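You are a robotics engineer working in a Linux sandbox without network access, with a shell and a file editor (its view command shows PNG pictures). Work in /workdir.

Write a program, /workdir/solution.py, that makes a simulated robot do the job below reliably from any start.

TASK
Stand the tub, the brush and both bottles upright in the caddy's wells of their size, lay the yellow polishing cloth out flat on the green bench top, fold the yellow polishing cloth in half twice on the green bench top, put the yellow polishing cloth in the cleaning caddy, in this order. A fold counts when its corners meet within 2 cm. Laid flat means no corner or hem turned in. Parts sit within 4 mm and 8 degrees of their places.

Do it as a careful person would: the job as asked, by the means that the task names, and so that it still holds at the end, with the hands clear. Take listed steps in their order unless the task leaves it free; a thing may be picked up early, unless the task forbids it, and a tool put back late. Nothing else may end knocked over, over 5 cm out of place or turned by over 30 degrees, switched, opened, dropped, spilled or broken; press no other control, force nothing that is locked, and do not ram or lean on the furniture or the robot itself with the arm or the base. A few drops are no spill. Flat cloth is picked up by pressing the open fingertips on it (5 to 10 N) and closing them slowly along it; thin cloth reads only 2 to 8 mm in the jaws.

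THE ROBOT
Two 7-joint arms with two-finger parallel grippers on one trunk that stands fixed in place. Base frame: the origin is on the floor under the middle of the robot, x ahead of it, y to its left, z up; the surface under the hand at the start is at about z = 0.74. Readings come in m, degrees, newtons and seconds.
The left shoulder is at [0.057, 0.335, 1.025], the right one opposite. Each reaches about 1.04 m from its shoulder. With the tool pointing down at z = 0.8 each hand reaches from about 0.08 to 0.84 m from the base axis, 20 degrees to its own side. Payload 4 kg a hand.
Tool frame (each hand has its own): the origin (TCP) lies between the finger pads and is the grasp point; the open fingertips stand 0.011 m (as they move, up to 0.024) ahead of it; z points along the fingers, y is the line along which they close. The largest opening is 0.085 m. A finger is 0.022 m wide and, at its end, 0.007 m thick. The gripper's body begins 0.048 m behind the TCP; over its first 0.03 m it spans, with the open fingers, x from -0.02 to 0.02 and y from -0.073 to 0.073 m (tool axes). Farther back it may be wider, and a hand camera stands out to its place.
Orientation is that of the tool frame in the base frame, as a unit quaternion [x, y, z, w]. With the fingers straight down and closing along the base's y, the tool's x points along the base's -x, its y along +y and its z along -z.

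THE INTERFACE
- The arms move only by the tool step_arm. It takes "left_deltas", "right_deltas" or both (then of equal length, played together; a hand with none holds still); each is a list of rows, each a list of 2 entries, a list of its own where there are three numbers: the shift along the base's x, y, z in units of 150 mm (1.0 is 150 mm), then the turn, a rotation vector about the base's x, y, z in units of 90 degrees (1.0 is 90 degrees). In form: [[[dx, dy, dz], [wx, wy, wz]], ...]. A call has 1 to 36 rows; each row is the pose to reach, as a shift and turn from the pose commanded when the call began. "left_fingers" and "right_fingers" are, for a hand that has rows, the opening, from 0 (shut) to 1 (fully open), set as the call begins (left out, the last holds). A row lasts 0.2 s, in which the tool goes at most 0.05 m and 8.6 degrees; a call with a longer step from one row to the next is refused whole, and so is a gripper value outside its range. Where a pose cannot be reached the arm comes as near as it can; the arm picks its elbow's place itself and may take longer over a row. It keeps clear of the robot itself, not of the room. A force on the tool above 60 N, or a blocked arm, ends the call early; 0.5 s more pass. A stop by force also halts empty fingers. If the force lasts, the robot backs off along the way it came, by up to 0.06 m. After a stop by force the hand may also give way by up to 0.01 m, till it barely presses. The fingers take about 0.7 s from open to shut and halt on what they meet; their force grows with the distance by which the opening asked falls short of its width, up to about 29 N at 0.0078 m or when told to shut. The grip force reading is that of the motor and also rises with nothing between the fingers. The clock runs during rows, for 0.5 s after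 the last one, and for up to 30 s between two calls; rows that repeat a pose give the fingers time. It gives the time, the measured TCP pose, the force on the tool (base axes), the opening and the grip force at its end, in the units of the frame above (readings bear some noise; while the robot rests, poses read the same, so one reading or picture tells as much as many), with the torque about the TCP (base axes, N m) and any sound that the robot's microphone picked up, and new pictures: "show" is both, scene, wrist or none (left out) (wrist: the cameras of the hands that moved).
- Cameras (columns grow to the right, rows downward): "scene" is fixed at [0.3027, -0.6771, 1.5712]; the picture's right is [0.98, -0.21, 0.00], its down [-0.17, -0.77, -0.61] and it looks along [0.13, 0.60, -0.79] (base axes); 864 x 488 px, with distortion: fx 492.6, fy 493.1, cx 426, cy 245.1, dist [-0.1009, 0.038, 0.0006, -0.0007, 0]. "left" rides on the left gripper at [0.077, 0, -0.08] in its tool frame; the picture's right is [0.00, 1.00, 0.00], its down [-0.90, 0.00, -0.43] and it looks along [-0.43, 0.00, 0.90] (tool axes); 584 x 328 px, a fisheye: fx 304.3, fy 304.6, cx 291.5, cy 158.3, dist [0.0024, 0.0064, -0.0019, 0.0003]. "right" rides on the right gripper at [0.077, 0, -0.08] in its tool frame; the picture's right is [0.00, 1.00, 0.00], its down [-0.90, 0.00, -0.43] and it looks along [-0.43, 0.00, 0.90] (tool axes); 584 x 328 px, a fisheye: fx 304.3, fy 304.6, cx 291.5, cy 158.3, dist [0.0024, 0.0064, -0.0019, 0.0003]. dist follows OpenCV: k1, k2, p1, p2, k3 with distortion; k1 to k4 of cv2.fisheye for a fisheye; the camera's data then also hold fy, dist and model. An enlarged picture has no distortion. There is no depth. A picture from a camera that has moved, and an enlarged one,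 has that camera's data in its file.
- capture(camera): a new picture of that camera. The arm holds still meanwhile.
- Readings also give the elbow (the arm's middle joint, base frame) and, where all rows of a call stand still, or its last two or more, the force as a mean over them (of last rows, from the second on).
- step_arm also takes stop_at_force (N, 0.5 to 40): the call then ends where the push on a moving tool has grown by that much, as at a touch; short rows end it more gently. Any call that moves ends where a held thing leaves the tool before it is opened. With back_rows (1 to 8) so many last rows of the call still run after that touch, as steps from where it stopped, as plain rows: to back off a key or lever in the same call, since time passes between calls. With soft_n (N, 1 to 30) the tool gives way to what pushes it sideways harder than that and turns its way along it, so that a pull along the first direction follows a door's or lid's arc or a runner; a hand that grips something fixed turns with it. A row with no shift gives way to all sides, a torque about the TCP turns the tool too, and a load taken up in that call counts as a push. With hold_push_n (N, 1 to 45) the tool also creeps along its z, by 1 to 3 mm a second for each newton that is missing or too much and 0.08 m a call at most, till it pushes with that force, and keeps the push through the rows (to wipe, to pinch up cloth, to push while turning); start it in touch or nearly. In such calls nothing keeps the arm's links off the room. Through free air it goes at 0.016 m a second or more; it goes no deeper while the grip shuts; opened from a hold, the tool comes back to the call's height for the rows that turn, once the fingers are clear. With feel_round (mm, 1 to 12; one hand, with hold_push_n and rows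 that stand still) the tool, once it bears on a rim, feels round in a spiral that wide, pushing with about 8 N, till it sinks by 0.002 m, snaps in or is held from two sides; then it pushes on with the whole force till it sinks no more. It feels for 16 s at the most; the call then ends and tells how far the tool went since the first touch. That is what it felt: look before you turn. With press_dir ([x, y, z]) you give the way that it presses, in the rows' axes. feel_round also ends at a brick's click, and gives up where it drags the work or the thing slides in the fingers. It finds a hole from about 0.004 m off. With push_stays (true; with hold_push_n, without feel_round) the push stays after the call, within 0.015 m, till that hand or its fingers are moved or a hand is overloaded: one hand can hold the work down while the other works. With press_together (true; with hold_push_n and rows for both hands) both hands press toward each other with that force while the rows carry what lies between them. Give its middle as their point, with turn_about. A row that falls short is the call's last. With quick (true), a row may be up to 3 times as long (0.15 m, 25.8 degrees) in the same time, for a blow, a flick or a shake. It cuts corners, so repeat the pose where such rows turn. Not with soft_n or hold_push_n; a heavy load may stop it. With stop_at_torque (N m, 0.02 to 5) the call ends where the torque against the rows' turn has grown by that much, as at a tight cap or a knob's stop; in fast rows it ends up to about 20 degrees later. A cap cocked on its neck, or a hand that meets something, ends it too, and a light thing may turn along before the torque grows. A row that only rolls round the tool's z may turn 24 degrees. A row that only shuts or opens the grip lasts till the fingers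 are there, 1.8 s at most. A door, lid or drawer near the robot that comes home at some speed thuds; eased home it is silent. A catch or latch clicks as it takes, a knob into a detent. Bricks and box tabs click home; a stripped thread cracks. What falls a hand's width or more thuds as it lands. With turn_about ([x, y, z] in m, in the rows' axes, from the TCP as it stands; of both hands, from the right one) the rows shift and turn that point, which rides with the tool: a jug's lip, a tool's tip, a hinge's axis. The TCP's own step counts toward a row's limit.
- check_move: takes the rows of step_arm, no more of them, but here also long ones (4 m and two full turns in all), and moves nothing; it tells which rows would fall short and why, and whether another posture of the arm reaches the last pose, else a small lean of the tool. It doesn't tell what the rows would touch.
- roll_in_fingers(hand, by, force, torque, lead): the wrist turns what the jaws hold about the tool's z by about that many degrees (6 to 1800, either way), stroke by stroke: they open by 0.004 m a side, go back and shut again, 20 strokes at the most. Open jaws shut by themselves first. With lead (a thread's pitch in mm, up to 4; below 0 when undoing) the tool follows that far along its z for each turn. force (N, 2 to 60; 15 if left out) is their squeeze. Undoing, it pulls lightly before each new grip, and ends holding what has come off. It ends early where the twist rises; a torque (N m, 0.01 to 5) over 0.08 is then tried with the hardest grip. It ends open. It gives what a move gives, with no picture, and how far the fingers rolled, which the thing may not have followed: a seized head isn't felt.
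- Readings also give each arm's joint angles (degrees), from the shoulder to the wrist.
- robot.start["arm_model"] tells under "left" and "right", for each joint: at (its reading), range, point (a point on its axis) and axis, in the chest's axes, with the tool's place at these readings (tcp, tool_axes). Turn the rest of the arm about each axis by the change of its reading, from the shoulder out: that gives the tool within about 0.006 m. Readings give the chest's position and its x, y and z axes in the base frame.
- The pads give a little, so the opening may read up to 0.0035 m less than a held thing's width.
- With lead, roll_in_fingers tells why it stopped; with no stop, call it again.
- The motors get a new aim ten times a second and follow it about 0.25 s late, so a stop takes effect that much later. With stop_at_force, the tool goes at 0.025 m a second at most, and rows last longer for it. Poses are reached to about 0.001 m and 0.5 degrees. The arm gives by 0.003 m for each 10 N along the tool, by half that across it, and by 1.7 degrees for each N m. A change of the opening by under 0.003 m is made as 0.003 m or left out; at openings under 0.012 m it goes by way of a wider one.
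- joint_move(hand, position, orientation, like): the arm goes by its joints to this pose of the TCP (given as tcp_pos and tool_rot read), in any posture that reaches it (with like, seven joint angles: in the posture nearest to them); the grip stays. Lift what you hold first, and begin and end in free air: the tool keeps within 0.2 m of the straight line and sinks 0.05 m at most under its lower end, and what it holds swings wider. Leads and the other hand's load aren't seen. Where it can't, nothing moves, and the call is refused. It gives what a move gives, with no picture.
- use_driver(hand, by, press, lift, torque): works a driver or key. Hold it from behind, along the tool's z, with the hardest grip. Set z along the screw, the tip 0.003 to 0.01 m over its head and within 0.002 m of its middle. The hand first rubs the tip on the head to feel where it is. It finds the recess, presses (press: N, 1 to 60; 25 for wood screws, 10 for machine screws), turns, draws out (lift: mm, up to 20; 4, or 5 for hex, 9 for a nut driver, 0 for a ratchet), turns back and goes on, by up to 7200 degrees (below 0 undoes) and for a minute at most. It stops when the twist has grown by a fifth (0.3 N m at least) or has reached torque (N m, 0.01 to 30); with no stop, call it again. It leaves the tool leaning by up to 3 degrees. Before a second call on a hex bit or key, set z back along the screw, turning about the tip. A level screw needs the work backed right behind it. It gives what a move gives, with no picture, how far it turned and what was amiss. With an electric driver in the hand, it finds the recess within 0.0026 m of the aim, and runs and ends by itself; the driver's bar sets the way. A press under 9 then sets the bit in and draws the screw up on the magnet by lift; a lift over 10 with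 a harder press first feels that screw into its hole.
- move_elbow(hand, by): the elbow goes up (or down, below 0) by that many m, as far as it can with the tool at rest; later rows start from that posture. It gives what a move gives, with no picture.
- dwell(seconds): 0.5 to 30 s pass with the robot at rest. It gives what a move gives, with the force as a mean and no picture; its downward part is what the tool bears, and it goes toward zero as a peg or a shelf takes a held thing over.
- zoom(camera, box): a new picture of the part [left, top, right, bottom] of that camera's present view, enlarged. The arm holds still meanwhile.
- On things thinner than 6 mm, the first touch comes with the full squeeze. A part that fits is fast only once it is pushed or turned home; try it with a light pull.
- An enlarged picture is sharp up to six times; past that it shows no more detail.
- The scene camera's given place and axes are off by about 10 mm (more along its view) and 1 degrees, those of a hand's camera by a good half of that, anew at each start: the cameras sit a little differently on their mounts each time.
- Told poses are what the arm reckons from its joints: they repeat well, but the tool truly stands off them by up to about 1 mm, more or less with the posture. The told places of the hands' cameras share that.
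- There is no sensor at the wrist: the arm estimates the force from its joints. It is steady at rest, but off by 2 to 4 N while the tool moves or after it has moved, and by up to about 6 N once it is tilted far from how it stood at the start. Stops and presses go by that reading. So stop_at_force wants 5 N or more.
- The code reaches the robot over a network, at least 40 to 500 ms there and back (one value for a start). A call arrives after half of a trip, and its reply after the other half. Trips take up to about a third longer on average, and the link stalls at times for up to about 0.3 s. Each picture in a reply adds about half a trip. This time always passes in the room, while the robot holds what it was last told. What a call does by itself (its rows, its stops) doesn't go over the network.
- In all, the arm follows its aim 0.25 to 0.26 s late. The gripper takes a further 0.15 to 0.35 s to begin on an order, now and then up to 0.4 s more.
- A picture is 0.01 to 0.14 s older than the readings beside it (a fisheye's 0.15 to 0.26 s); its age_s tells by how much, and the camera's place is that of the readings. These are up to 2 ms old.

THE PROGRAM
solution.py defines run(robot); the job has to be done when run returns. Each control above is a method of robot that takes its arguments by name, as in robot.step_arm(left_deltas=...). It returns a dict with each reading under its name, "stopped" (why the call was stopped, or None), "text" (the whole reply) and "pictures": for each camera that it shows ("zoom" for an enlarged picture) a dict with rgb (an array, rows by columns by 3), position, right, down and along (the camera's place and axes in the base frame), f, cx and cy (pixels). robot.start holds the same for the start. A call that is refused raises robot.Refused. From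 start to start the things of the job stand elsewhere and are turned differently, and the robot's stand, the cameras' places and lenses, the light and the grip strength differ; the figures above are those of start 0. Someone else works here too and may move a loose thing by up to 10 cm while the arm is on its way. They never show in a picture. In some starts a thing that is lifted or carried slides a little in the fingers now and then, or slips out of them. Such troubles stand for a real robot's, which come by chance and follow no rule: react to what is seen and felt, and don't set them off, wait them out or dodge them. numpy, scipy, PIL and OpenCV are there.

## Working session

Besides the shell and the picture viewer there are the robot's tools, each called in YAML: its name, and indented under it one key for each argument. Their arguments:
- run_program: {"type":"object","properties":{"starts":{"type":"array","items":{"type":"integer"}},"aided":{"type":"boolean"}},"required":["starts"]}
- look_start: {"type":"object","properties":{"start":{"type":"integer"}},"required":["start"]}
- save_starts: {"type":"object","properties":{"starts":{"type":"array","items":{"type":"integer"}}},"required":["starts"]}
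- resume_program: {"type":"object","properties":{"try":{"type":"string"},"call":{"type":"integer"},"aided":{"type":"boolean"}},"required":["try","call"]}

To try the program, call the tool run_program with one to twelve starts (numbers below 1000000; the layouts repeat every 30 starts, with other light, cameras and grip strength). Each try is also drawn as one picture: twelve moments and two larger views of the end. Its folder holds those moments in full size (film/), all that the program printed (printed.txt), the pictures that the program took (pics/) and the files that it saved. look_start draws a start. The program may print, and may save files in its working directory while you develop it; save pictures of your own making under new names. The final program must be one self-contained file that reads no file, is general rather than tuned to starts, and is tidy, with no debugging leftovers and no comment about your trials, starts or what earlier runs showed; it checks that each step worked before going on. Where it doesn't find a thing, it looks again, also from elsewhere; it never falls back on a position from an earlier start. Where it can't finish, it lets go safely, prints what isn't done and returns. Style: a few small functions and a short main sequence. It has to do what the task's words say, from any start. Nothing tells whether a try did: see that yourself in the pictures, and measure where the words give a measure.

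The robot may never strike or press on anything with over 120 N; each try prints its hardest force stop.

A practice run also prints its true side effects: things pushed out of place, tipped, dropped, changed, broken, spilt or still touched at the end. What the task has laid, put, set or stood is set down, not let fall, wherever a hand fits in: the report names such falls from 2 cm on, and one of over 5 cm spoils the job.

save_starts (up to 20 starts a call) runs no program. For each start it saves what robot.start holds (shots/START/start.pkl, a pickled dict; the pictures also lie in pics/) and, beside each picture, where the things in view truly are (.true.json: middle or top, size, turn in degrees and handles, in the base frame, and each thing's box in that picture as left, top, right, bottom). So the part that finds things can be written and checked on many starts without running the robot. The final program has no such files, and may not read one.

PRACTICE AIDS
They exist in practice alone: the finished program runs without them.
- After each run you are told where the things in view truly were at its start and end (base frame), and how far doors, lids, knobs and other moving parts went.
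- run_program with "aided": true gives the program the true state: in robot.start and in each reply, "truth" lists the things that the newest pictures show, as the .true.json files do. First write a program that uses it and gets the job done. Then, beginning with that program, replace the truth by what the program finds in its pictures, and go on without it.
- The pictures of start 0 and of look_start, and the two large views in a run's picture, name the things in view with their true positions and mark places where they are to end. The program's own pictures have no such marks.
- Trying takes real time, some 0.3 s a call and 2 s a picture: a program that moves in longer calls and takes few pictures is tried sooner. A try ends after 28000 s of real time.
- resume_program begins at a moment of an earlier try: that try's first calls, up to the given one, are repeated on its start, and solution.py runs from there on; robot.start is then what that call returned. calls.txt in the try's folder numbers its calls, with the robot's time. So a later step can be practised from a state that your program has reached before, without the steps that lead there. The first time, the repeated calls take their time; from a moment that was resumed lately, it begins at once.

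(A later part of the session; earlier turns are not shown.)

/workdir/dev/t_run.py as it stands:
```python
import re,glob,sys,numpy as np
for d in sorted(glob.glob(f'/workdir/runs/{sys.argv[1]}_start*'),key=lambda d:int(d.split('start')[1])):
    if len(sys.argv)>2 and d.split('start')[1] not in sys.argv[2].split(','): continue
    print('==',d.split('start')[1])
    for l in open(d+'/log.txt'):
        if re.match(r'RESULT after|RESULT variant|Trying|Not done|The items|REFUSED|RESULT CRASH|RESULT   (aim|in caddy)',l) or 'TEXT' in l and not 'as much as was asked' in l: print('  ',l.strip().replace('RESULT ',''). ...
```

run_program:
  starts: [4,14,24,10,23,11,17,8,3,16,9,13]
  aided: true

```text
start 4: the program ran to its end; ended at 278 s after 104 calls; force stops 0; side effects: none; picture: runs/044_start4/film.png
truly, at the start (base frame, m): cleaning caddy middle [0.44, 0.063, 0.754], turned -92.0 degrees; green swab tub middle [0.258, 0.167, 0.78], turned -92.0 degrees; blue screen spray middle [0.252, 0.037, 0.792], turned -92.0 degrees; red keyboard brush middle [0.255, 0.099, 0.78], turned -92.0 degrees; orange dropper bottle middle [0.25, -0.021, 0.779], turned -92.0 degrees; yellow polishing cloth middle [0.395, -0.337, 0.759], its own corners [[0.462, -0.36, 0.741], [0.472, -0.266, 0.741], [0.305, -0.354, 0.741], [0.391, -0.463, 0.741]], 25% lying open; green bench top top [0.53, -0.355, 0.74], turned -90.0 degrees; cleaning caddy top [0.441, 0.097, 0.744], turned -92.0 degrees; bottle tray middle [0.254, 0.079, 0.744], turned -92.0 degrees
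truly, at the end (base frame, m): cleaning caddy middle [0.44, 0.063, 0.754], turned -92.0 degrees; green swab tub middle [0.258, 0.167, 0.78], turned -92.0 degrees; blue screen spray middle [0.252, 0.037, 0.792], turned -92.0 degrees; red keyboard brush middle [0.255, 0.099, 0.78], turned -92.0 degrees; orange dropper bottle middle [0.25, -0.021, 0.779], turned -92.0 degrees; yellow polishing cloth middle [0.473, 0.103, 0.753], its own corners [[0.542, 0.03, 0.756], [0.54, 0.023, 0.765], [0.529, 0.02, 0.753], [0.543, 0.05, 0.749]], 24% lying open; green bench top top [0.53, -0.355, 0.74], turned -90.0 degrees; cleaning caddy top [0.441, 0.097, 0.744], turned -92.0 degrees; bottle tray middle [0.254, 0.079, 0.744], turned -92.0 degrees

start 14: the program ran to its end; ended at 302 s after 104 calls; force stops 0; side effects: none; picture: runs/044_start14/film.png
truly, at the start (base frame, m): cleaning caddy middle [0.444, 0.074, 0.754], turned -91.0 degrees; green swab tub middle [0.265, 0.16, 0.78], turned -96.0 degrees; blue screen spray middle [0.251, 0.03, 0.792], turned -96.0 degrees; red keyboard brush middle [0.257, 0.092, 0.78], turned -96.0 degrees; orange dropper bottle middle [0.244, -0.027, 0.779], turned -96.0 degrees; yellow polishing cloth middle [0.395, -0.337, 0.759], its own corners [[0.462, -0.36, 0.741], [0.472, -0.266, 0.741], [0.305, -0.354, 0.741], [0.391, -0.463, 0.741]], 25% lying open; green bench top top [0.53, -0.355, 0.74], turned -90.0 degrees; cleaning caddy top [0.445, 0.108, 0.744], turned -91.0 degrees; bottle tray middle [0.255, 0.072, 0.744], turned -96.0 degrees
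truly, at the end (base frame, m): cleaning caddy middle [0.444, 0.074, 0.754], turned -91.0 degrees; green swab tub middle [0.265, 0.16, 0.78], turned -96.0 degrees; blue screen spray middle [0.251, 0.03, 0.792], turned -96.0 degrees; red keyboard brush middle [0.257, 0.092, 0.78], turned -96.0 degrees; orange dropper bottle middle [0.244, -0.027, 0.779], turned -96.0 degrees; yellow polishing cloth middle [0.468, 0.115, 0.751], its own corners [[0.539, 0.035, 0.749], [0.538, 0.038, 0.758], [0.54, 0.043, 0.758], [0.536, 0.04, 0.747]], 25% lying open; green bench top top [0.53, -0.355, 0.74], turned -90.0 degrees; cleaning caddy top [0.445, 0.108, 0.744], turned -91.0 degrees; bottle tray middle [0.255, 0.072, 0.744], turned -96.0 degrees

start 24: the program ran to its end; ended at 262 s after 104 calls; force stops 0; side effects: none; picture: runs/044_start24/film.png
truly, at the start (base frame, m): cleaning caddy middle [0.54, 0.059, 0.754], turned -89.0 degrees; green swab tub middle [0.352, 0.177, 0.78], turned -89.0 degrees; blue screen spray middle [0.354, 0.047, 0.792], turned -89.0 degrees; red keyboard brush middle [0.353, 0.109, 0.78], turned -89.0 degrees; orange dropper bottle middle [0.355, -0.011, 0.779], turned -89.0 degrees; yellow polishing cloth middle [0.495, -0.337, 0.759], its own corners [[0.562, -0.36, 0.741], [0.572, -0.266, 0.741], [0.405, -0.354, 0.741], [0.491, -0.463, 0.741]], 25% lying open; green bench top top [0.63, -0.355, 0.74], turned -90.0 degrees; cleaning caddy top [0.54, 0.093, 0.744], turned -89.0 degrees; bottle tray middle [0.353, 0.089, 0.744], turned -89.0 degrees
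truly, at the end (base frame, m): cleaning caddy middle [0.54, 0.059, 0.754], turned -89.0 degrees; green swab tub middle [0.352, 0.177, 0.78], turned -89.0 degrees; blue screen spray middle [0.354, 0.047, 0.792], turned -89.0 degrees; red keyboard brush middle [0.353, 0.109, 0.78], turned -89.0 degrees; orange dropper bottle middle [0.355, -0.011, 0.779], turned -89.0 degrees; yellow polishing cloth middle [0.574, 0.103, 0.753], its own corners [[0.644, 0.022, 0.753], [0.638, 0.025, 0.764], [0.628, 0.023, 0.76], [0.642, 0.041, 0.753]], 24% lying open; green bench top top [0.63, -0.355, 0.74], turned -90.0 degrees; cleaning caddy top [0.54, 0.093, 0.744], turned -89.0 degrees; bottle tray middle [0.353, 0.089, 0.744], turned -89.0 degrees

start 10: the program ran to its end; ended at 262 s after 104 calls; force stops 0; side effects: none; picture: runs/044_start10/film.png
truly, at the start (base frame, m): cleaning caddy middle [0.437, 0.266, 0.754], turned -90.0 degrees; green swab tub middle [0.263, 0.325, 0.78], turned -89.0 degrees; blue screen spray middle [0.265, 0.195, 0.792], turned -89.0 degrees; red keyboard brush middle [0.264, 0.257, 0.78], turned -89.0 degrees; orange dropper bottle middle [0.266, 0.137, 0.779], turned -89.0 degrees; yellow polishing cloth middle [0.395, -0.187, 0.759], its own corners [[0.462, -0.21, 0.741], [0.472, -0.116, 0.741], [0.305, -0.204, 0.741], [0.391, -0.313, 0.741]], 25% lying open; green bench top top [0.53, -0.205, 0.74], turned -90.0 degrees; cleaning caddy top [0.437, 0.3, 0.744], turned -90.0 degrees; bottle tray middle [0.264, 0.237, 0.744], turned -89.0 degrees
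truly, at the end (base frame, m): cleaning caddy middle [0.437, 0.266, 0.754], turned -90.0 degrees; green swab tub middle [0.263, 0.325, 0.78], turned -89.0 degrees; blue screen spray middle [0.265, 0.195, 0.792], turned -89.0 degrees; red keyboard brush middle [0.264, 0.257, 0.78], turned -89.0 degrees; orange dropper bottle middle [0.266, 0.137, 0.779], turned -89.0 degrees; yellow polishing cloth middle [0.462, 0.315, 0.752], its own corners [[0.528, 0.227, 0.745], [0.529, 0.241, 0.76], [0.512, 0.235, 0.757], [0.54, 0.252, 0.754]], 25% lying open; green bench top top [0.53, -0.205, 0.74], turned -90.0 degrees; cleaning caddy top [0.437, 0.3, 0.744], turned -90.0 degrees; bottle tray middle [0.264, 0.237, 0.744], turned -89.0 degrees

start 23: the program ran to its end; ended at 259 s after 107 calls; force stops 0; side effects: none; picture: runs/044_start23/film.png
truly, at the start (base frame, m): cleaning caddy middle [0.505, 0.27, 0.754], turned -90.0 degrees; green swab tub middle [0.331, 0.367, 0.78], turned -91.0 degrees; blue screen spray middle [0.329, 0.237, 0.792], turned -91.0 degrees; red keyboard brush middle [0.33, 0.299, 0.78], turned -91.0 degrees; orange dropper bottle middle [0.327, 0.179, 0.779], turned -91.0 degrees; yellow polishing cloth middle [0.445, -0.137, 0.759], its own corners [[0.512, -0.16, 0.741], [0.522, -0.066, 0.741], [0.355, -0.154, 0.741], [0.441, -0.263, 0.741]], 25% lying open; green bench top top [0.58, -0.155, 0.74], turned -90.0 degrees; cleaning caddy top [0.505, 0.304, 0.744], turned -90.0 degrees; bottle tray middle [0.33, 0.279, 0.744], turned -91.0 degrees
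truly, at the end (base frame, m): cleaning caddy middle [0.505, 0.27, 0.754], turned -90.0 degrees; green swab tub middle [0.331, 0.367, 0.78], turned -91.0 degrees; blue screen spray middle [0.329, 0.237, 0.792], turned -91.0 degrees; red keyboard brush middle [0.33, 0.299, 0.78], turned -91.0 degrees; orange dropper bottle middle [0.327, 0.179, 0.779], turned -91.0 degrees; yellow polishing cloth middle [0.537, 0.309, 0.753], its own corners [[0.608, 0.23, 0.751], [0.602, 0.234, 0.763], [0.592, 0.226, 0.754], [0.607, 0.248, 0.756]], 25% lying open; green bench top top [0.58, -0.155, 0.74], turned -90.0 degrees; cleaning caddy top [0.505, 0.304, 0.744], turned -90.0 degrees; bottle tray middle [0.33, 0.279, 0.744], turned -91.0 degrees

start 11: the program ran to its end; ended at 254 s after 101 calls; force stops 0; side effects: none; picture: runs/044_start11/film.png
truly, at the start (base frame, m): cleaning caddy middle [0.555, 0.22, 0.754], turned -90.0 degrees; green swab tub middle [0.363, 0.331, 0.78], turned -90.0 degrees; blue screen spray middle [0.362, 0.201, 0.792], turned -90.0 degrees; red keyboard brush middle [0.363, 0.263, 0.78], turned -90.0 degrees; orange dropper bottle middle [0.362, 0.143, 0.779], turned -90.0 degrees; yellow polishing cloth middle [0.495, -0.187, 0.759], its own corners [[0.562, -0.21, 0.741], [0.572, -0.116, 0.741], [0.405, -0.204, 0.741], [0.491, -0.313, 0.741]], 25% lying open; green bench top top [0.63, -0.205, 0.74], turned -90.0 degrees; cleaning caddy top [0.555, 0.254, 0.744], turned -90.0 degrees; bottle tray middle [0.362, 0.243, 0.744], turned -90.0 degrees
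truly, at the end (base frame, m): cleaning caddy middle [0.555, 0.22, 0.754], turned -90.0 degrees; green swab tub middle [0.363, 0.331, 0.78], turned -90.0 degrees; blue screen spray middle [0.362, 0.201, 0.792], turned -90.0 degrees; red keyboard brush middle [0.363, 0.263, 0.78], turned -90.0 degrees; orange dropper bottle middle [0.362, 0.143, 0.779], turned -90.0 degrees; yellow polishing cloth middle [0.577, 0.27, 0.75], its own corners [[0.658, 0.2, 0.751], [0.642, 0.188, 0.754], [0.641, 0.192, 0.755], [0.658, 0.207, 0.75]], 25% lying open; green bench top top [0.63, -0.205, 0.74], turned -90.0 degrees; cleaning caddy top [0.555, 0.254, 0.744], turned -90.0 degrees; bottle tray middle [0.362, 0.243, 0.744], turned -90.0 degrees

start 17: the program ran to its end; ended at 290 s after 101 calls; force stops 0; side effects: none; picture: runs/044_start17/film.png
truly, at the start (base frame, m): cleaning caddy middle [0.543, 0.221, 0.754], turned -87.0 degrees; green swab tub middle [0.362, 0.31, 0.78], turned -94.0 degrees; blue screen spray middle [0.353, 0.18, 0.792], turned -94.0 degrees; red keyboard brush middle [0.357, 0.242, 0.78], turned -94.0 degrees; orange dropper bottle middle [0.349, 0.122, 0.779], turned -94.0 degrees; yellow polishing cloth middle [0.495, -0.187, 0.759], its own corners [[0.562, -0.21, 0.741], [0.572, -0.116, 0.741], [0.405, -0.204, 0.741], [0.491, -0.313, 0.741]], 25% lying open; green bench top top [0.63, -0.205, 0.74], turned -90.0 degrees; cleaning caddy top [0.542, 0.255, 0.744], turned -87.0 degrees; bottle tray middle [0.356, 0.222, 0.744], turned -94.0 degrees
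truly, at the end (base frame, m): cleaning caddy middle [0.543, 0.221, 0.754], turned -87.0 degrees; green swab tub middle [0.362, 0.31, 0.78], turned -94.0 degrees; blue screen spray middle [0.353, 0.18, 0.792], turned -94.0 degrees; red keyboard brush middle [0.357, 0.242, 0.78], turned -94.0 degrees; orange dropper bottle middle [0.349, 0.122, 0.779], turned -94.0 degrees; yellow polishing cloth middle [0.575, 0.267, 0.751], its own corners [[0.648, 0.201, 0.772], [0.644, 0.198, 0.764], [0.634, 0.194, 0.753], [0.647, 0.209, 0.772]], 24% lying open; green bench top top [0.63, -0.205, 0.74], turned -90.0 degrees; cleaning caddy top [0.542, 0.255, 0.744], turned -87.0 degrees; bottle tray middle [0.356, 0.222, 0.744], turned -94.0 degrees

start 8: the program ran to its end; ended at 269 s after 104 calls; force stops 0; side effects: none; picture: runs/044_start8/film.png
truly, at the start (base frame, m): cleaning caddy middle [0.6, 0.162, 0.754], turned -90.0 degrees; green swab tub middle [0.403, 0.246, 0.78], turned -90.0 degrees; blue screen spray middle [0.404, 0.116, 0.792], turned -90.0 degrees; red keyboard brush middle [0.404, 0.178, 0.78], turned -90.0 degrees; orange dropper bottle middle [0.405, 0.058, 0.779], turned -90.0 degrees; yellow polishing cloth middle [0.545, -0.237, 0.759], its own corners [[0.612, -0.26, 0.741], [0.622, -0.166, 0.741], [0.455, -0.254, 0.741], [0.541, -0.363, 0.741]], 25% lying open; green bench top top [0.68, -0.255, 0.74], turned -90.0 degrees; cleaning caddy top [0.6, 0.196, 0.744], turned -90.0 degrees; bottle tray middle [0.404, 0.158, 0.744], turned -90.0 degrees
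truly, at the end (base frame, m): cleaning caddy middle [0.6, 0.162, 0.754], turned -90.0 degrees; green swab tub middle [0.403, 0.246, 0.78], turned -90.0 degrees; blue screen spray middle [0.404, 0.116, 0.792], turned -90.0 degrees; red keyboard brush middle [0.404, 0.178, 0.78], turned -90.0 degrees; orange dropper bottle middle [0.405, 0.058, 0.779], turned -90.0 degrees; yellow polishing cloth middle [0.624, 0.205, 0.754], its own corners [[0.684, 0.109, 0.746], [0.689, 0.134, 0.761], [0.674, 0.127, 0.757], [0.69, 0.137, 0.747]], 24% lying open; green bench top top [0.68, -0.255, 0.74], turned -90.0 degrees; cleaning caddy top [0.6, 0.196, 0.744], turned -90.0 degrees; bottle tray middle [0.404, 0.158, 0.744], turned -90.0 degrees

start 3: the program ran to its end; ended at 256 s after 101 calls; force stops 0; side effects: none; picture: runs/044_start3/film.png
truly, at the start (base frame, m): cleaning caddy middle [0.553, 0.17, 0.754], turned -91.0 degrees; green swab tub middle [0.357, 0.254, 0.78], turned -90.0 degrees; blue screen spray middle [0.357, 0.124, 0.792], turned -90.0 degrees; red keyboard brush middle [0.357, 0.186, 0.78], turned -90.0 degrees; orange dropper bottle middle [0.358, 0.066, 0.779], turned -90.0 degrees; yellow polishing cloth middle [0.495, -0.237, 0.759], its own corners [[0.562, -0.26, 0.741], [0.572, -0.166, 0.741], [0.405, -0.254, 0.741], [0.491, -0.363, 0.741]], 25% lying open; green bench top top [0.63, -0.255, 0.74], turned -90.0 degrees; cleaning caddy top [0.554, 0.204, 0.744], turned -91.0 degrees; bottle tray middle [0.357, 0.166, 0.744], turned -90.0 degrees
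truly, at the end (base frame, m): cleaning caddy middle [0.553, 0.17, 0.754], turned -91.0 degrees; green swab tub middle [0.357, 0.254, 0.78], turned -90.0 degrees; blue screen spray middle [0.357, 0.124, 0.792], turned -90.0 degrees; red keyboard brush middle [0.357, 0.186, 0.78], turned -90.0 degrees; orange dropper bottle middle [0.358, 0.066, 0.779], turned -90.0 degrees; yellow polishing cloth middle [0.585, 0.209, 0.753], its own corners [[0.639, 0.124, 0.745], [0.638, 0.124, 0.757], [0.638, 0.123, 0.759], [0.656, 0.139, 0.761]], 23% lying open; green bench top top [0.63, -0.255, 0.74], turned -90.0 degrees; cleaning caddy top [0.554, 0.204, 0.744], turned -91.0 degrees; bottle tray middle [0.357, 0.166, 0.744], turned -90.0 degrees

start 16: the program ran to its end; ended at 251 s after 104 calls; force stops 0; side effects: none; picture: runs/044_start16/film.png
truly, at the start (base frame, m): cleaning caddy middle [0.449, 0.189, 0.754], turned -92.0 degrees; green swab tub middle [0.268, 0.269, 0.78], turned -97.0 degrees; blue screen spray middle [0.253, 0.14, 0.792], turned -97.0 degrees; red keyboard brush middle [0.26, 0.202, 0.78], turned -97.0 degrees; orange dropper bottle middle [0.247, 0.082, 0.779], turned -97.0 degrees; yellow polishing cloth middle [0.395, -0.237, 0.759], its own corners [[0.462, -0.26, 0.741], [0.472, -0.166, 0.741], [0.305, -0.254, 0.741], [0.391, -0.363, 0.741]], 25% lying open; green bench top top [0.53, -0.255, 0.74], turned -90.0 degrees; cleaning caddy top [0.45, 0.223, 0.744], turned -92.0 degrees; bottle tray middle [0.258, 0.182, 0.744], turned -97.0 degrees
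truly, at the end (base frame, m): cleaning caddy middle [0.449, 0.189, 0.754], turned -92.0 degrees; green swab tub middle [0.268, 0.269, 0.78], turned -97.0 degrees; blue screen spray middle [0.253, 0.14, 0.792], turned -97.0 degrees; red keyboard brush middle [0.26, 0.202, 0.78], turned -97.0 degrees; orange dropper bottle middle [0.247, 0.082, 0.779], turned -97.0 degrees; yellow polishing cloth middle [0.481, 0.228, 0.753], its own corners [[0.539, 0.142, 0.75], [0.539, 0.149, 0.762], [0.537, 0.148, 0.762], [0.538, 0.151, 0.749]], 22% lying open; green bench top top [0.53, -0.255, 0.74], turned -90.0 degrees; cleaning caddy top [0.45, 0.223, 0.744], turned -92.0 degrees; bottle tray middle [0.258, 0.182, 0.744], turned -97.0 degrees

start 9: the program ran to its end; ended at 262 s after 101 calls; force stops 0; side effects: none; picture: runs/044_start9/film.png
truly, at the start (base frame, m): cleaning caddy middle [0.502, 0.157, 0.754], turned -88.0 degrees; green swab tub middle [0.311, 0.287, 0.78], turned -88.0 degrees; blue screen spray middle [0.315, 0.157, 0.792], turned -88.0 degrees; red keyboard brush middle [0.313, 0.219, 0.78], turned -88.0 degrees; orange dropper bottle middle [0.317, 0.099, 0.779], turned -88.0 degrees; yellow polishing cloth middle [0.445, -0.237, 0.759], its own corners [[0.512, -0.26, 0.741], [0.522, -0.166, 0.741], [0.355, -0.254, 0.741], [0.441, -0.363, 0.741]], 25% lying open; green bench top top [0.58, -0.255, 0.74], turned -90.0 degrees; cleaning caddy top [0.501, 0.191, 0.744], turned -88.0 degrees; bottle tray middle [0.314, 0.199, 0.744], turned -88.0 degrees
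truly, at the end (base frame, m): cleaning caddy middle [0.502, 0.157, 0.754], turned -88.0 degrees; green swab tub middle [0.311, 0.287, 0.78], turned -88.0 degrees; blue screen spray middle [0.315, 0.157, 0.792], turned -88.0 degrees; red keyboard brush middle [0.313, 0.219, 0.78], turned -88.0 degrees; orange dropper bottle middle [0.317, 0.099, 0.779], turned -88.0 degrees; yellow polishing cloth middle [0.531, 0.198, 0.75], its own corners [[0.606, 0.119, 0.752], [0.604, 0.126, 0.765], [0.592, 0.124, 0.758], [0.596, 0.122, 0.747]], 24% lying open; green bench top top [0.58, -0.255, 0.74], turned -90.0 degrees; cleaning caddy top [0.501, 0.191, 0.744], turned -88.0 degrees; bottle tray middle [0.314, 0.199, 0.744], turned -88.0 degrees

start 13: the program ran to its end; ended at 265 s after 101 calls; force stops 0; side effects: none; picture: runs/044_start13/film.png
truly, at the start (base frame, m): cleaning caddy middle [0.495, 0.158, 0.754], turned -91.0 degrees; green swab tub middle [0.308, 0.288, 0.78], turned -90.0 degrees; blue screen spray middle [0.309, 0.158, 0.792], turned -90.0 degrees; red keyboard brush middle [0.308, 0.22, 0.78], turned -90.0 degrees; orange dropper bottle middle [0.309, 0.1, 0.779], turned -90.0 degrees; yellow polishing cloth middle [0.445, -0.237, 0.759], its own corners [[0.512, -0.26, 0.741], [0.522, -0.166, 0.741], [0.355, -0.254, 0.741], [0.441, -0.363, 0.741]], 25% lying open; green bench top top [0.58, -0.255, 0.74], turned -90.0 degrees; cleaning caddy top [0.496, 0.192, 0.744], turned -91.0 degrees; bottle tray middle [0.308, 0.2, 0.744], turned -90.0 degrees
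truly, at the end (base frame, m): cleaning caddy middle [0.495, 0.158, 0.754], turned -91.0 degrees; green swab tub middle [0.308, 0.288, 0.78], turned -90.0 degrees; blue screen spray middle [0.309, 0.158, 0.792], turned -90.0 degrees; red keyboard brush middle [0.308, 0.22, 0.78], turned -90.0 degrees; orange dropper bottle middle [0.309, 0.1, 0.779], turned -90.0 degrees; yellow polishing cloth middle [0.519, 0.204, 0.75], its own corners [[0.597, 0.137, 0.759], [0.596, 0.14, 0.763], [0.588, 0.13, 0.754], [0.598, 0.139, 0.755]], 24% lying open; green bench top top [0.58, -0.255, 0.74], turned -90.0 degrees; cleaning caddy top [0.496, 0.192, 0.744], turned -91.0 degrees; bottle tray middle [0.308, 0.2, 0.744], turned -90.0 degrees
```

```bash
cd /workdir && python3 dev/t_run.py 044 | grep -E '==|variant|after [345]|Trying|Not'; python3 dev/t_st.py 044
```

```text
== 3
   variant {'push': 10, 'off': 0.072, 'dip': 0}
   after 3 6 [156 313 154 319] [2 1 5 5] T 0.51 top 0.756 edges [6, 316, 5, 316] diag [320, 313] z [3, 0, 0, 3]
   after 4 10 [155 156 159 156] [1 3 2 5] T 0.26 top 0.764 edges [11, 10, 8, 11] diag [15, 12] z [3, 13, 16, 5]
   after 5 15 [159 149 166 148] [ 6  4  3 16] T 0.23 top 0.78 edges [27, 12, 2, 24] diag [14, 23] z [4, 16, 18, 20]
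== 4
   variant {'push': 10, 'off': 0.06, 'dip': 1}
   after 3 7 [312 153 321 156] [1 8 5 1] T 0.51 top 0.756 edges [7, 313, 6, 312] diag [318, 307] z [7, 1, 3, 6]
   after 4 11 [157 157 158 162] [1 2 4 2] T 0.27 top 0.759 edges [6, 12, 8, 11] diag [13, 14] z [3, 14, 12, 2]
   after 5 16 [161 154 160 151] [5 4 5 2] T 0.24 top 0.78 edges [21, 11, 16, 33] diag [16, 31] z [15, 24, 12, 8]
== 8
   variant {'push': 14, 'off': 0.072, 'dip': 1}
   after 3 7 [154 310 153 316] [2 1 8 6] T 0.51 top 0.756 edges [7, 316, 6, 315] diag [322, 309] z [2, 0, 0, 1]
   after 4 11 [157 154 155 155] [2 2 4 3] T 0.27 top 0.759 edges [17, 16, 13, 24] diag [19, 17] z [2, 16, 14, 1]
   after 5 16 [177 149 152 150] [12 11  7  6] T 0.24 top 0.781 edges [28, 29, 17, 21] diag [23, 14] z [5, 20, 16, 6]
== 9
   variant {'push': 10, 'off': 0.072, 'dip': 1}
   after 3 6 [311 154 321 156] [1 7 6 2] T 0.51 top 0.756 edges [8, 317, 6, 314] diag [320, 311] z [4, 0, 1, 4]
   after 4 10 [157 157 156 161] [1 2 4 2] T 0.27 top 0.757 edges [7, 13, 6, 14] diag [15, 15] z [2, 14, 13, 0]
   after 5 15 [162 146 158 156] [2 4 4 1] T 0.24 top 0.775 edges [11, 14, 14, 11] diag [16, 20] z [11, 24, 17, 6]
== 10
   variant {'push': 14, 'off': 0.06, 'dip': 1}
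   after 3 7 [155 312 154 319] [2 1 6 6] T 0.51 top 0.755 edges [8, 316, 8, 316] diag [322, 310] z [0, 0, 0, 0]
   after 4 11 [159 150 156 158] [1 1 3 4] T 0.26 top 0.761 edges [24, 14, 14, 25] diag [17, 20] z [0, 12, 10, 0]
   after 5 16 [166 153 162 159] [ 3  3  6 13] T 0.25 top 0.775 edges [29, 20, 18, 32] diag [21, 16] z [4, 19, 16, 13]
== 11
   variant {'push': 14, 'off': 0.072, 'dip': 0}
   after 3 6 [312 155 321 155] [0 6 5 2] T 0.51 top 0.756 edges [6, 317, 6, 317] diag [322, 312] z [1, 0, 0, 1]
   after 4 10 [155 155 159 157] [1 2 3 2] T 0.27 top 0.763 edges [6, 9, 8, 11] diag [13, 10] z [4, 12, 12, 2]
   after 5 15 [168 151 161 163] [ 2  5  4 14] T 0.25 top 0.769 edges [7, 20, 4, 23] diag [19, 25] z [10, 13, 14, 9]
== 13
   variant {'push': 14, 'off': 0.072, 'dip': 0}
   after 3 6 [156 312 155 319] [1 1 5 6] T 0.52 top 0.752 edges [5, 317, 5, 318] diag [322, 312] z [3, 2, 0, 2]
   after 4 10 [155 155 156 159] [1 2 3 2] T 0.27 top 0.758 edges [4, 9, 2, 11] diag [10, 11] z [5, 14, 14, 3]
   after 5 15 [165 147 161 159] [3 5 7 9] T 0.24 top 0.772 edges [4, 5, 15, 13] diag [12, 8] z [18, 22, 13, 14]
== 14
   variant {'push': 14, 'off': 0.072, 'dip': 1}
   after 3 7 [157 313 155 320] [1 1 7 6] T 0.52 top 0.755 edges [6, 317, 3, 314] diag [319, 312] z [2, 0, 1, 1]
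   after 4 11 [155 157 158 158] [2 2 2 1] T 0.27 top 0.758 edges [6, 9, 8, 12] diag [12, 11] z [3, 12, 11, 1]
   after 5 16 [161 151 162 150] [1 3 5 4] T 0.25 top 0.777 edges [6, 9, 5, 12] diag [12, 11] z [8, 17, 17, 6]
== 16
   variant {'push': 14, 'off': 0.06, 'dip': 1}
   after 3 7 [308 155 320 156] [1 9 6 2] T 0.51 top 0.756 edges [7, 316, 6, 315] diag [321, 310] z [3, 0, 0, 2]
   after 4 11 [155 156 157 158] [2 2 3 2] T 0.27 top 0.758 edges [7, 9, 5, 14] diag [12, 12] z [2, 11, 12, 0]
   after 5 16 [162 138 161 138] [2 4 2 5] T 0.22 top 0.776 edges [9, 13, 2, 13] diag [13, 13] z [9, 21, 21, 8]
== 17
   variant {'push': 10, 'off': 0.06, 'dip': 1}
   after 3 6 [154 312 152 315] [1 1 7 4] T 0.51 top 0.756 edges [5, 312, 7, 316] diag [320, 309] z [3, 0, 0, 2]
   after 4 10 [157 156 157 153] [3 2 3 1] T 0.27 top 0.761 edges [7, 8, 10, 10] diag [13, 8] z [3, 11, 9, 3]
   after 5 15 [164 148 160 146] [3 5 4 2] T 0.24 top 0.774 edges [8, 9, 15, 27] diag [24, 13] z [31, 23, 12, 31]
== 23
   variant {'push': 10, 'off': 0.072, 'dip': 1}
   after 3 8 [156 315 153 320] [1 1 7 5] T 0.51 top 0.756 edges [4, 311, 8, 316] diag [319, 308] z [6, 0, 0, 4]
   after 4 12 [159 158 159 156] [3 3 6 2] T 0.27 top 0.761 edges [3, 16, 4, 12] diag [12, 15] z [2, 10, 9, 0]
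   after 5 17 [164 152 160 155] [3 4 4 6] T 0.25 top 0.779 edges [18, 14, 15, 26] diag [16, 16] z [10, 22, 13, 15]
== 24
   variant {'push': 10, 'off': 0.072, 'dip': 0}
   after 3 7 [310 155 321 157] [1 5 5 2] T 0.52 top 0.755 edges [7, 316, 4, 315] diag [320, 311] z [11, 2, 2, 10]
   after 4 11 [161 155 157 161] [1 2 3 9] T 0.27 top 0.761 edges [6, 22, 6, 22] diag [25, 21] z [1, 19, 19, 0]
   after 5 16 [160 148 162 152] [5 3 5 1] T 0.24 top 0.779 edges [19, 12, 10, 23] diag [17, 19] z [12, 23, 19, 12]
== 3 {'push': 10, 'off': 0.072, 'dip': 0}
   search       x [-3  4  3 -3] y [-5  5  3 -3] dz [ 4  6 17 14] z [ 4  6 17 14] max 15 
   stow         x [18 16 46 42] y [-10   3 -17 -10] dz [ -78 -106  -63  -67] z [81 53 96 92] max 56 ('g10.3/23', 'g8.4/27')
   stow         x [77 96 75 76] y [-32 -17 -33 -32] dz [-11   6   4   2] z [ 5 22 20 18] max 29 ('g10.3/22', 'g8.4/27')
   search       x [129 146 128 128] y [-31 -16 -32 -31] dz [-184 -168 -170 -172] z [ 5 21 19 17] max 27 ('g40.4/0', 'g40.4/0')
== 4 {'push': 10, 'off': 0.06, 'dip': 1}
   search       x [-2 -4  0  4] y [-5  1  5 -2] dz [ 4  3 13 15] z [ 4  3 13 15] max 14 
   stow         x [10  2 32 27] y [  1   9 -22  -4] dz [-96 -92 -64 -89] z [64 68 96 71] max 51 ('g9.5/26', 'g5.9/23')
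   stow         x [90 91 73 88] y [-17   2 -29 -25] dz [ 1 -5 -1 10] z [15  9 13 24] max 36 ('g9.5/26', 'g5.9/22')
   search       x [140 141 127 138] y [-18   2 -28 -25] dz [-174 -181 -177 -165] z [16  9 13 25] max 33 ('g40.3/0', 'g39.9/0')
== 8 {'push': 14, 'off': 0.072, 'dip': 1}
   search       x [  2   9 -11   2] y [-9  8  1  1] dz [ 3  2 15 17] z [ 3  2 15 17] max 24 
   stow         x [31 22 44 43] y [ -9   6 -14  -3] dz [-77 -76 -43 -66] z [ 80  81 114  91] max 44 ('g4.0/39', 'g8.4/39')
   stow         x [75 83 66 81] y [-43 -14 -25 -18] dz [-12 -10  -1   4] z [ 7  9 18 23] max 30 ('g4.0/39', 'g8.4/39')
   search       x [129 135 119 134] y [-40 -12 -22 -15] dz [-182 -181 -171 -167] z [ 6  7 17 21] max 29 ('g40.0/0', 'g40.4/0')
== 9 {'push': 10, 'off': 0.072, 'dip': 1}
   search       x [-1 -3  2  3] y [-5  2  5 -1] dz [ 3  1 14 15] z [ 3  1 14 15] max 15 
   stow         x [10  2 42 37] y [ -8   4  -7 -11] dz [-95 -93 -68 -86] z [63 65 90 72] max 48 ('g6.7/26', 'g5.9/14')
   stow         x [92 82 78 90] y [-25 -22 -18 -17] dz [-1 -6  5 12] z [14  9 20 27] max 20 ('g6.7/26', 'g5.9/15')
   search       x [144 134 130 142] y [-25 -22 -20 -18] dz [-178 -183 -172 -165] z [12  7 18 25] max 20 ('g39.6/0', 'g40.0/0')
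== 10 {'push': 14, 'off': 0.06, 'dip': 1}
   search       x [ -4  13 -10   2] y [-9  8  4 -4] dz [ 1  1 11 13] z [ 1  1 11 13] max 25 
   stow         x [10 18 28 32] y [-19   4  -9  -3] dz [-80 -92 -59 -77] z [78 66 99 81] max 36 ('g5.2/22', 'g6.4/18')
   stow         x [82 95 66 84] y [-31  -6 -23 -17] dz [-12  -4  -2   1] z [ 7 15 17 20] max 33 ('g5.2/23', 'g6.4/19')
   search       x [133 145 117 134] y [-29  -4 -21 -15] dz [-181 -172 -169 -166] z [ 5 14 17 20] max 32 ('g40.0/0', 'g40.4/0')
== 11 {'push': 14, 'off': 0.072, 'dip': 0}
   search       x [ 1  0  2 -2] y [-5  1  6 -2] dz [ 5  3 13 13] z [ 5  3 13 13] max 13 
   stow         x [20 19 42 35] y [ 8 13  2 -4] dz [-94 -92 -67 -73] z [54 56 81 75] max 35 ('g6.7/15', 'g6.7/10')
   stow         x [101 100  83  85] y [ -6   1 -15 -19] dz [ -9 -10  -5  -6] z [11 10 15 14] max 25 ('g6.7/15', 'g6.7/10')
   search       x [153 153 136 137] y [ -8  -1 -16 -20] dz [-177 -178 -173 -174] z [11 10 15 14] max 25 ('g39.6/0', 'g40.0/0')
== 13 {'push': 14, 'off': 0.072, 'dip': 0}
   search       x [ 3  1 -2  0] y [-2  1  1  1] dz [ 6  4 15 15] z [ 6  4 15 15] max 11 
   stow         x [ 9  8 22 26] y [-10  -7 -18  -7] dz [-99 -96 -74 -92] z [60 63 85 67] max 29 ('g6.3/14', 'g11.2/22')
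   stow         x [92 93 81 90] y [ -7  -4 -15  -4] dz [4 1 1 9] z [18 15 15 23] max 16 ('g6.3/14', 'g11.2/22')
   search       x [143 144 134 142] y [ -7  -5 -14  -4] dz [-170 -174 -175 -166] z [19 15 14 23] max 15 ('g40.3/0', 'g39.9/0')
== 14 {'push': 14, 'off': 0.072, 'dip': 1}
   search       x [ 0 -3  4 -1] y [-4  2  5 -3] dz [ 4  2 12 13] z [ 4  2 12 13] max 12 
   stow         x [ -8 -10  14   9] y [-11  -5 -11 -10] dz [-82 -80 -76 -79] z [77 79 83 80] max 26 ('g11.2/19', 'g9.2/18')
   stow         x [79 76 80 78] y [-25 -19 -16 -22] dz [-5 -7  4  4] z [ 9  7 18 18] max 12 ('g11.2/19', 'g9.2/18')
   search       x [133 130 134 132] y [-25 -20 -17 -22] dz [-181 -183 -172 -172] z [ 9  7 18 18] max 12 ('g39.9/0', 'g39.9/0')
== 16 {'push': 14, 'off': 0.06, 'dip': 1}
   search       x [-1 -4  4  1] y [-4  3  3 -2] dz [ 3  1 13 12] z [ 3  1 13 12] max 14 
   stow         x [-4 -8 16  8] y [ -7  -4 -11 -12] dz [-83 -78 -75 -78] z [76 81 84 81] max 25 ('g7.2/27', 'g7.6/22')
   stow         x [70 70 69 71] y [-37 -27 -30 -29] dz [-4 -5  8  7] z [10  9 22 21] max 13 ('g7.2/27', 'g7.6/22')
   search       x [129 128 127 129] y [-34 -25 -28 -27] dz [-180 -181 -168 -168] z [10  9 22 22] max 13 ('g39.9/0', 'g40.3/0')
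== 17 {'push': 10, 'off': 0.06, 'dip': 1}
   search       x [-1  3 -3  1] y [-5  1  7 -2] dz [ 4  4 10 12] z [ 4  4 10 12] max 13 
   stow         x [20 13 41 48] y [-1  7 -9 -4] dz [-105 -111  -64  -86] z [53 47 94 72] max 56 ('g8.7/33', 'g11.5/38')
   stow         x [100  99  85  96] y [ -8   0 -15 -11] dz [14 14 -5  5] z [33 33 14 24] max 27 ('g8.4/32', 'g11.5/37')
== 23 {'push': 10, 'off': 0.072, 'dip': 1}
   search       x [-6 -5  3  6] y [-4 -1  1  4] dz [ 3  1 10 11] z [ 3  1 10 11] max 16 
   stow         x [36 18 53 43] y [-15  -3 -19  -8] dz [-85 -92 -56 -79] z [ 72  65 101  78] max 52 ('g8.8/32', 'g6.3/23')
   stow         x [100 100  84  95] y [-27  -8 -31 -23] dz [-7 -2 -5  4] z [14 19 16 25] max 28 ('g8.8/32', 'g6.3/23')
   search       x [152 151 136 146] y [-25  -7 -29 -21] dz [-175 -170 -172 -163] z [11 16 14 23] max 26 ('g39.9/0', 'g40.3/0')
== 24 {'push': 10, 'off': 0.072, 'dip': 0}
   search       x [-4 -3  3  5] y [-8 -2  8  2] dz [ 2  1 20 20] z [ 2  1 20 20] max 25 
   stow         x [15  8 34 33] y [-12  -1 -12  -8] dz [-93 -93 -68 -85] z [66 66 91 75] max 38 ('g10.0/20', 'g6.8/11')
   stow         x [91 89 75 84] y [-27  -9 -25 -24] dz [-2 -2  5  9] z [13 13 20 24] max 22 ('g10.0/19', 'g6.8/12')
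   search       x [142 140 126 136] y [-26  -7 -25 -23] dz [-177 -177 -170 -166] z [13 13 20 24] max 23 ('g40.0/0', 'g39.6/0')
```

```bash
cd /workdir && python3 dev/t_tr.py 044 4,14,24,10,23,11,17,8,3,16,9,13 -4
```

```text
== 3
   search      a [   1   -1 -318 -315] v [-3  3  2 -2] z [4 4 1 1] max 320
   far_corner  a [-20 -19 -94 -95] v [-5  3  6 -2] z [ 2  6 53 58] max 93
   fold_again  a [-17 -15 -36 -25] v [-6  4  3 -4] z [ 5  6 21 20] max 26
   search      a [-16 -12 -13 -17] v [-13  -2  -5 -11] z [ 4  6 17 14] max 15
== 4
   search      a [   3   -3 -315 -310] v [-3  3  1 -1] z [8 7 4 2] max 318
   far_corner  a [-13 -18 -94 -96] v [-3  1  3  2] z [ 9  8 57 59] max 97
   fold_again  a [-13 -17 -21 -17] v [-3  2  7  4] z [ 7  5 22 26] max 21
   search      a [-13 -17 -14  -8] v [-4  1  6  1] z [ 4  3 13 15] max 14
== 8
   search      a [   3   -3 -319 -313] v [-1  1  1 -1] z [3 2 1 1] max 322
   far_corner  a [-24 -23 -93 -93] v [-22  -9   3  13] z [ 4  5 53 72] max 102
   fold_again  a [-16 -16 -46 -28] v [-26  -9 -20 -12] z [ 3  3 24 18] max 38
   search      a [-17 -16 -32 -20] v [-27 -10 -23 -19] z [ 3  2 15 17] max 24
== 9
   search      a [   3   -3 -318 -315] v [-3  3  3 -3] z [5 5 2 1] max 320
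   far_corner  a [-15 -20 -94 -93] v [-12  -7   5   0] z [ 6  6 52 59] max 95
   fold_again  a [-12 -16 -36 -25] v [-14  -9  -3  -9] z [ 7  4 22 25] max 30
   search      a [-12 -16 -12  -9] v [-14  -9  -4  -9] z [ 3  1 14 15] max 15
== 10
   search      a [   3   -3 -319 -313] v [-3  3  3 -3] z [1 1 1 1] max 322
   far_corner  a [ -28  -21 -133  -97] v [-25  -5  28   9] z [ 1  3 45 45] max 124
   fold_again  a [-22 -17 -46 -42] v [-26  -4 -14 -13] z [ 1  3 22 26] max 36
   search      a [-21 -11 -32 -18] v [-29  -7 -19 -22] z [ 1  1 11 13] max 25
== 11
   search      a [   2   -2 -320 -315] v [-2  2  2 -2] z [2 2 1 1] max 322
   far_corner  a [ -14  -18 -183 -102] v [-8 -4 89  1] z [ 2  2 14 66] max 194
   fold_again  a [ -15  -18 -150  -20] v [-10  -4  53  -8] z [ 6  4 13 14] max 148
   search      a [-15 -18 -18 -19] v [-10  -4   1  -8] z [ 5  3 13 13] max 13
== 13
   search      a [   2   -2 -320 -315] v [-1  1  0  0] z [4 3 1 3] max 322
   far_corner  a [-16 -19 -96 -96] v [-10  -8  -1   0] z [ 4  3 52 60] max 98
   fold_again  a [-15 -18 -29 -24] v [-9 -7 -8 -8] z [ 7  4 22 19] max 20
   search      a [-15 -18 -21 -19] v [-9 -7 -8 -8] z [ 6  4 15 15] max 11
== 14
   search      a [   2   -2 -317 -315] v [-2  2  1 -1] z [3 2 2 1] max 319
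   far_corner  a [-13 -17 -97 -98] v [-2  2  5  1] z [ 3  3 55 65] max 105
   fold_again  a [-13 -18 -21 -21] v [-3  1  9  1] z [ 6  3 18 21] max 18
   search      a [-13 -18 -12 -15] v [-3  1  6 -2] z [ 4  2 12 13] max 12
== 16
   search      a [   3   -3 -319 -313] v [-2  2  2 -2] z [4 3 1 1] max 321
   far_corner  a [-17 -21 -91 -91] v [-13  -9   8   0] z [ 4  3 53 58] max 92
   fold_again  a [-11 -16 -23 -20] v [-14  -9  -7 -11] z [ 5  3 18 20] max 18
   search      a [-10 -15  -7  -8] v [-14 -10  -7 -12] z [ 3  1 13 12] max 14
== 17
   search      a [   2   -2 -319 -311] v [-2  2  1 -1] z [4 3 1 1] max 320
   far_corner  a [ -14  -14 -153  -94] v [-7  0 73  1] z [ 4  4 18 69] max 161
   fold_again  a [ -13  -14 -133  -18] v [-8  0 58 -3] z [ 4  5  6 18] max 136
   search      a [-15 -13 -21 -14] v [-15  -8  -4 -11] z [ 4  4 10 12] max 13
== 23
   search      a [   1   -1 -318 -310] v [-1  1  1 -1] z [7 5 1 1] max 319
   far_corner  a [-18 -19 -95 -95] v [ 0  3  2 13] z [ 7  6 52 63] max 95
   fold_again  a [-17 -18 -21 -21] v [ 0  4  8 15] z [ 2  1 22 19] max 23
   search      a [-18 -18 -11  -9] v [-1  3  6 10] z [ 3  1 10 11] max 16
== 24
   search      a [   2   -2 -318 -314] v [-3  3  1 -1] z [12 11  3  3] max 320
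   far_corner  a [-17 -18 -93 -93] v [-11  -5   6   3] z [10 10 55 60] max 91
   fold_again  a [-14 -15 -28 -21] v [-13  -7   5   1] z [ 3  3 26 25] max 32
   search      a [-14 -15 -13  -9] v [-13  -7   4  -1] z [ 2  1 20 20] max 25
```

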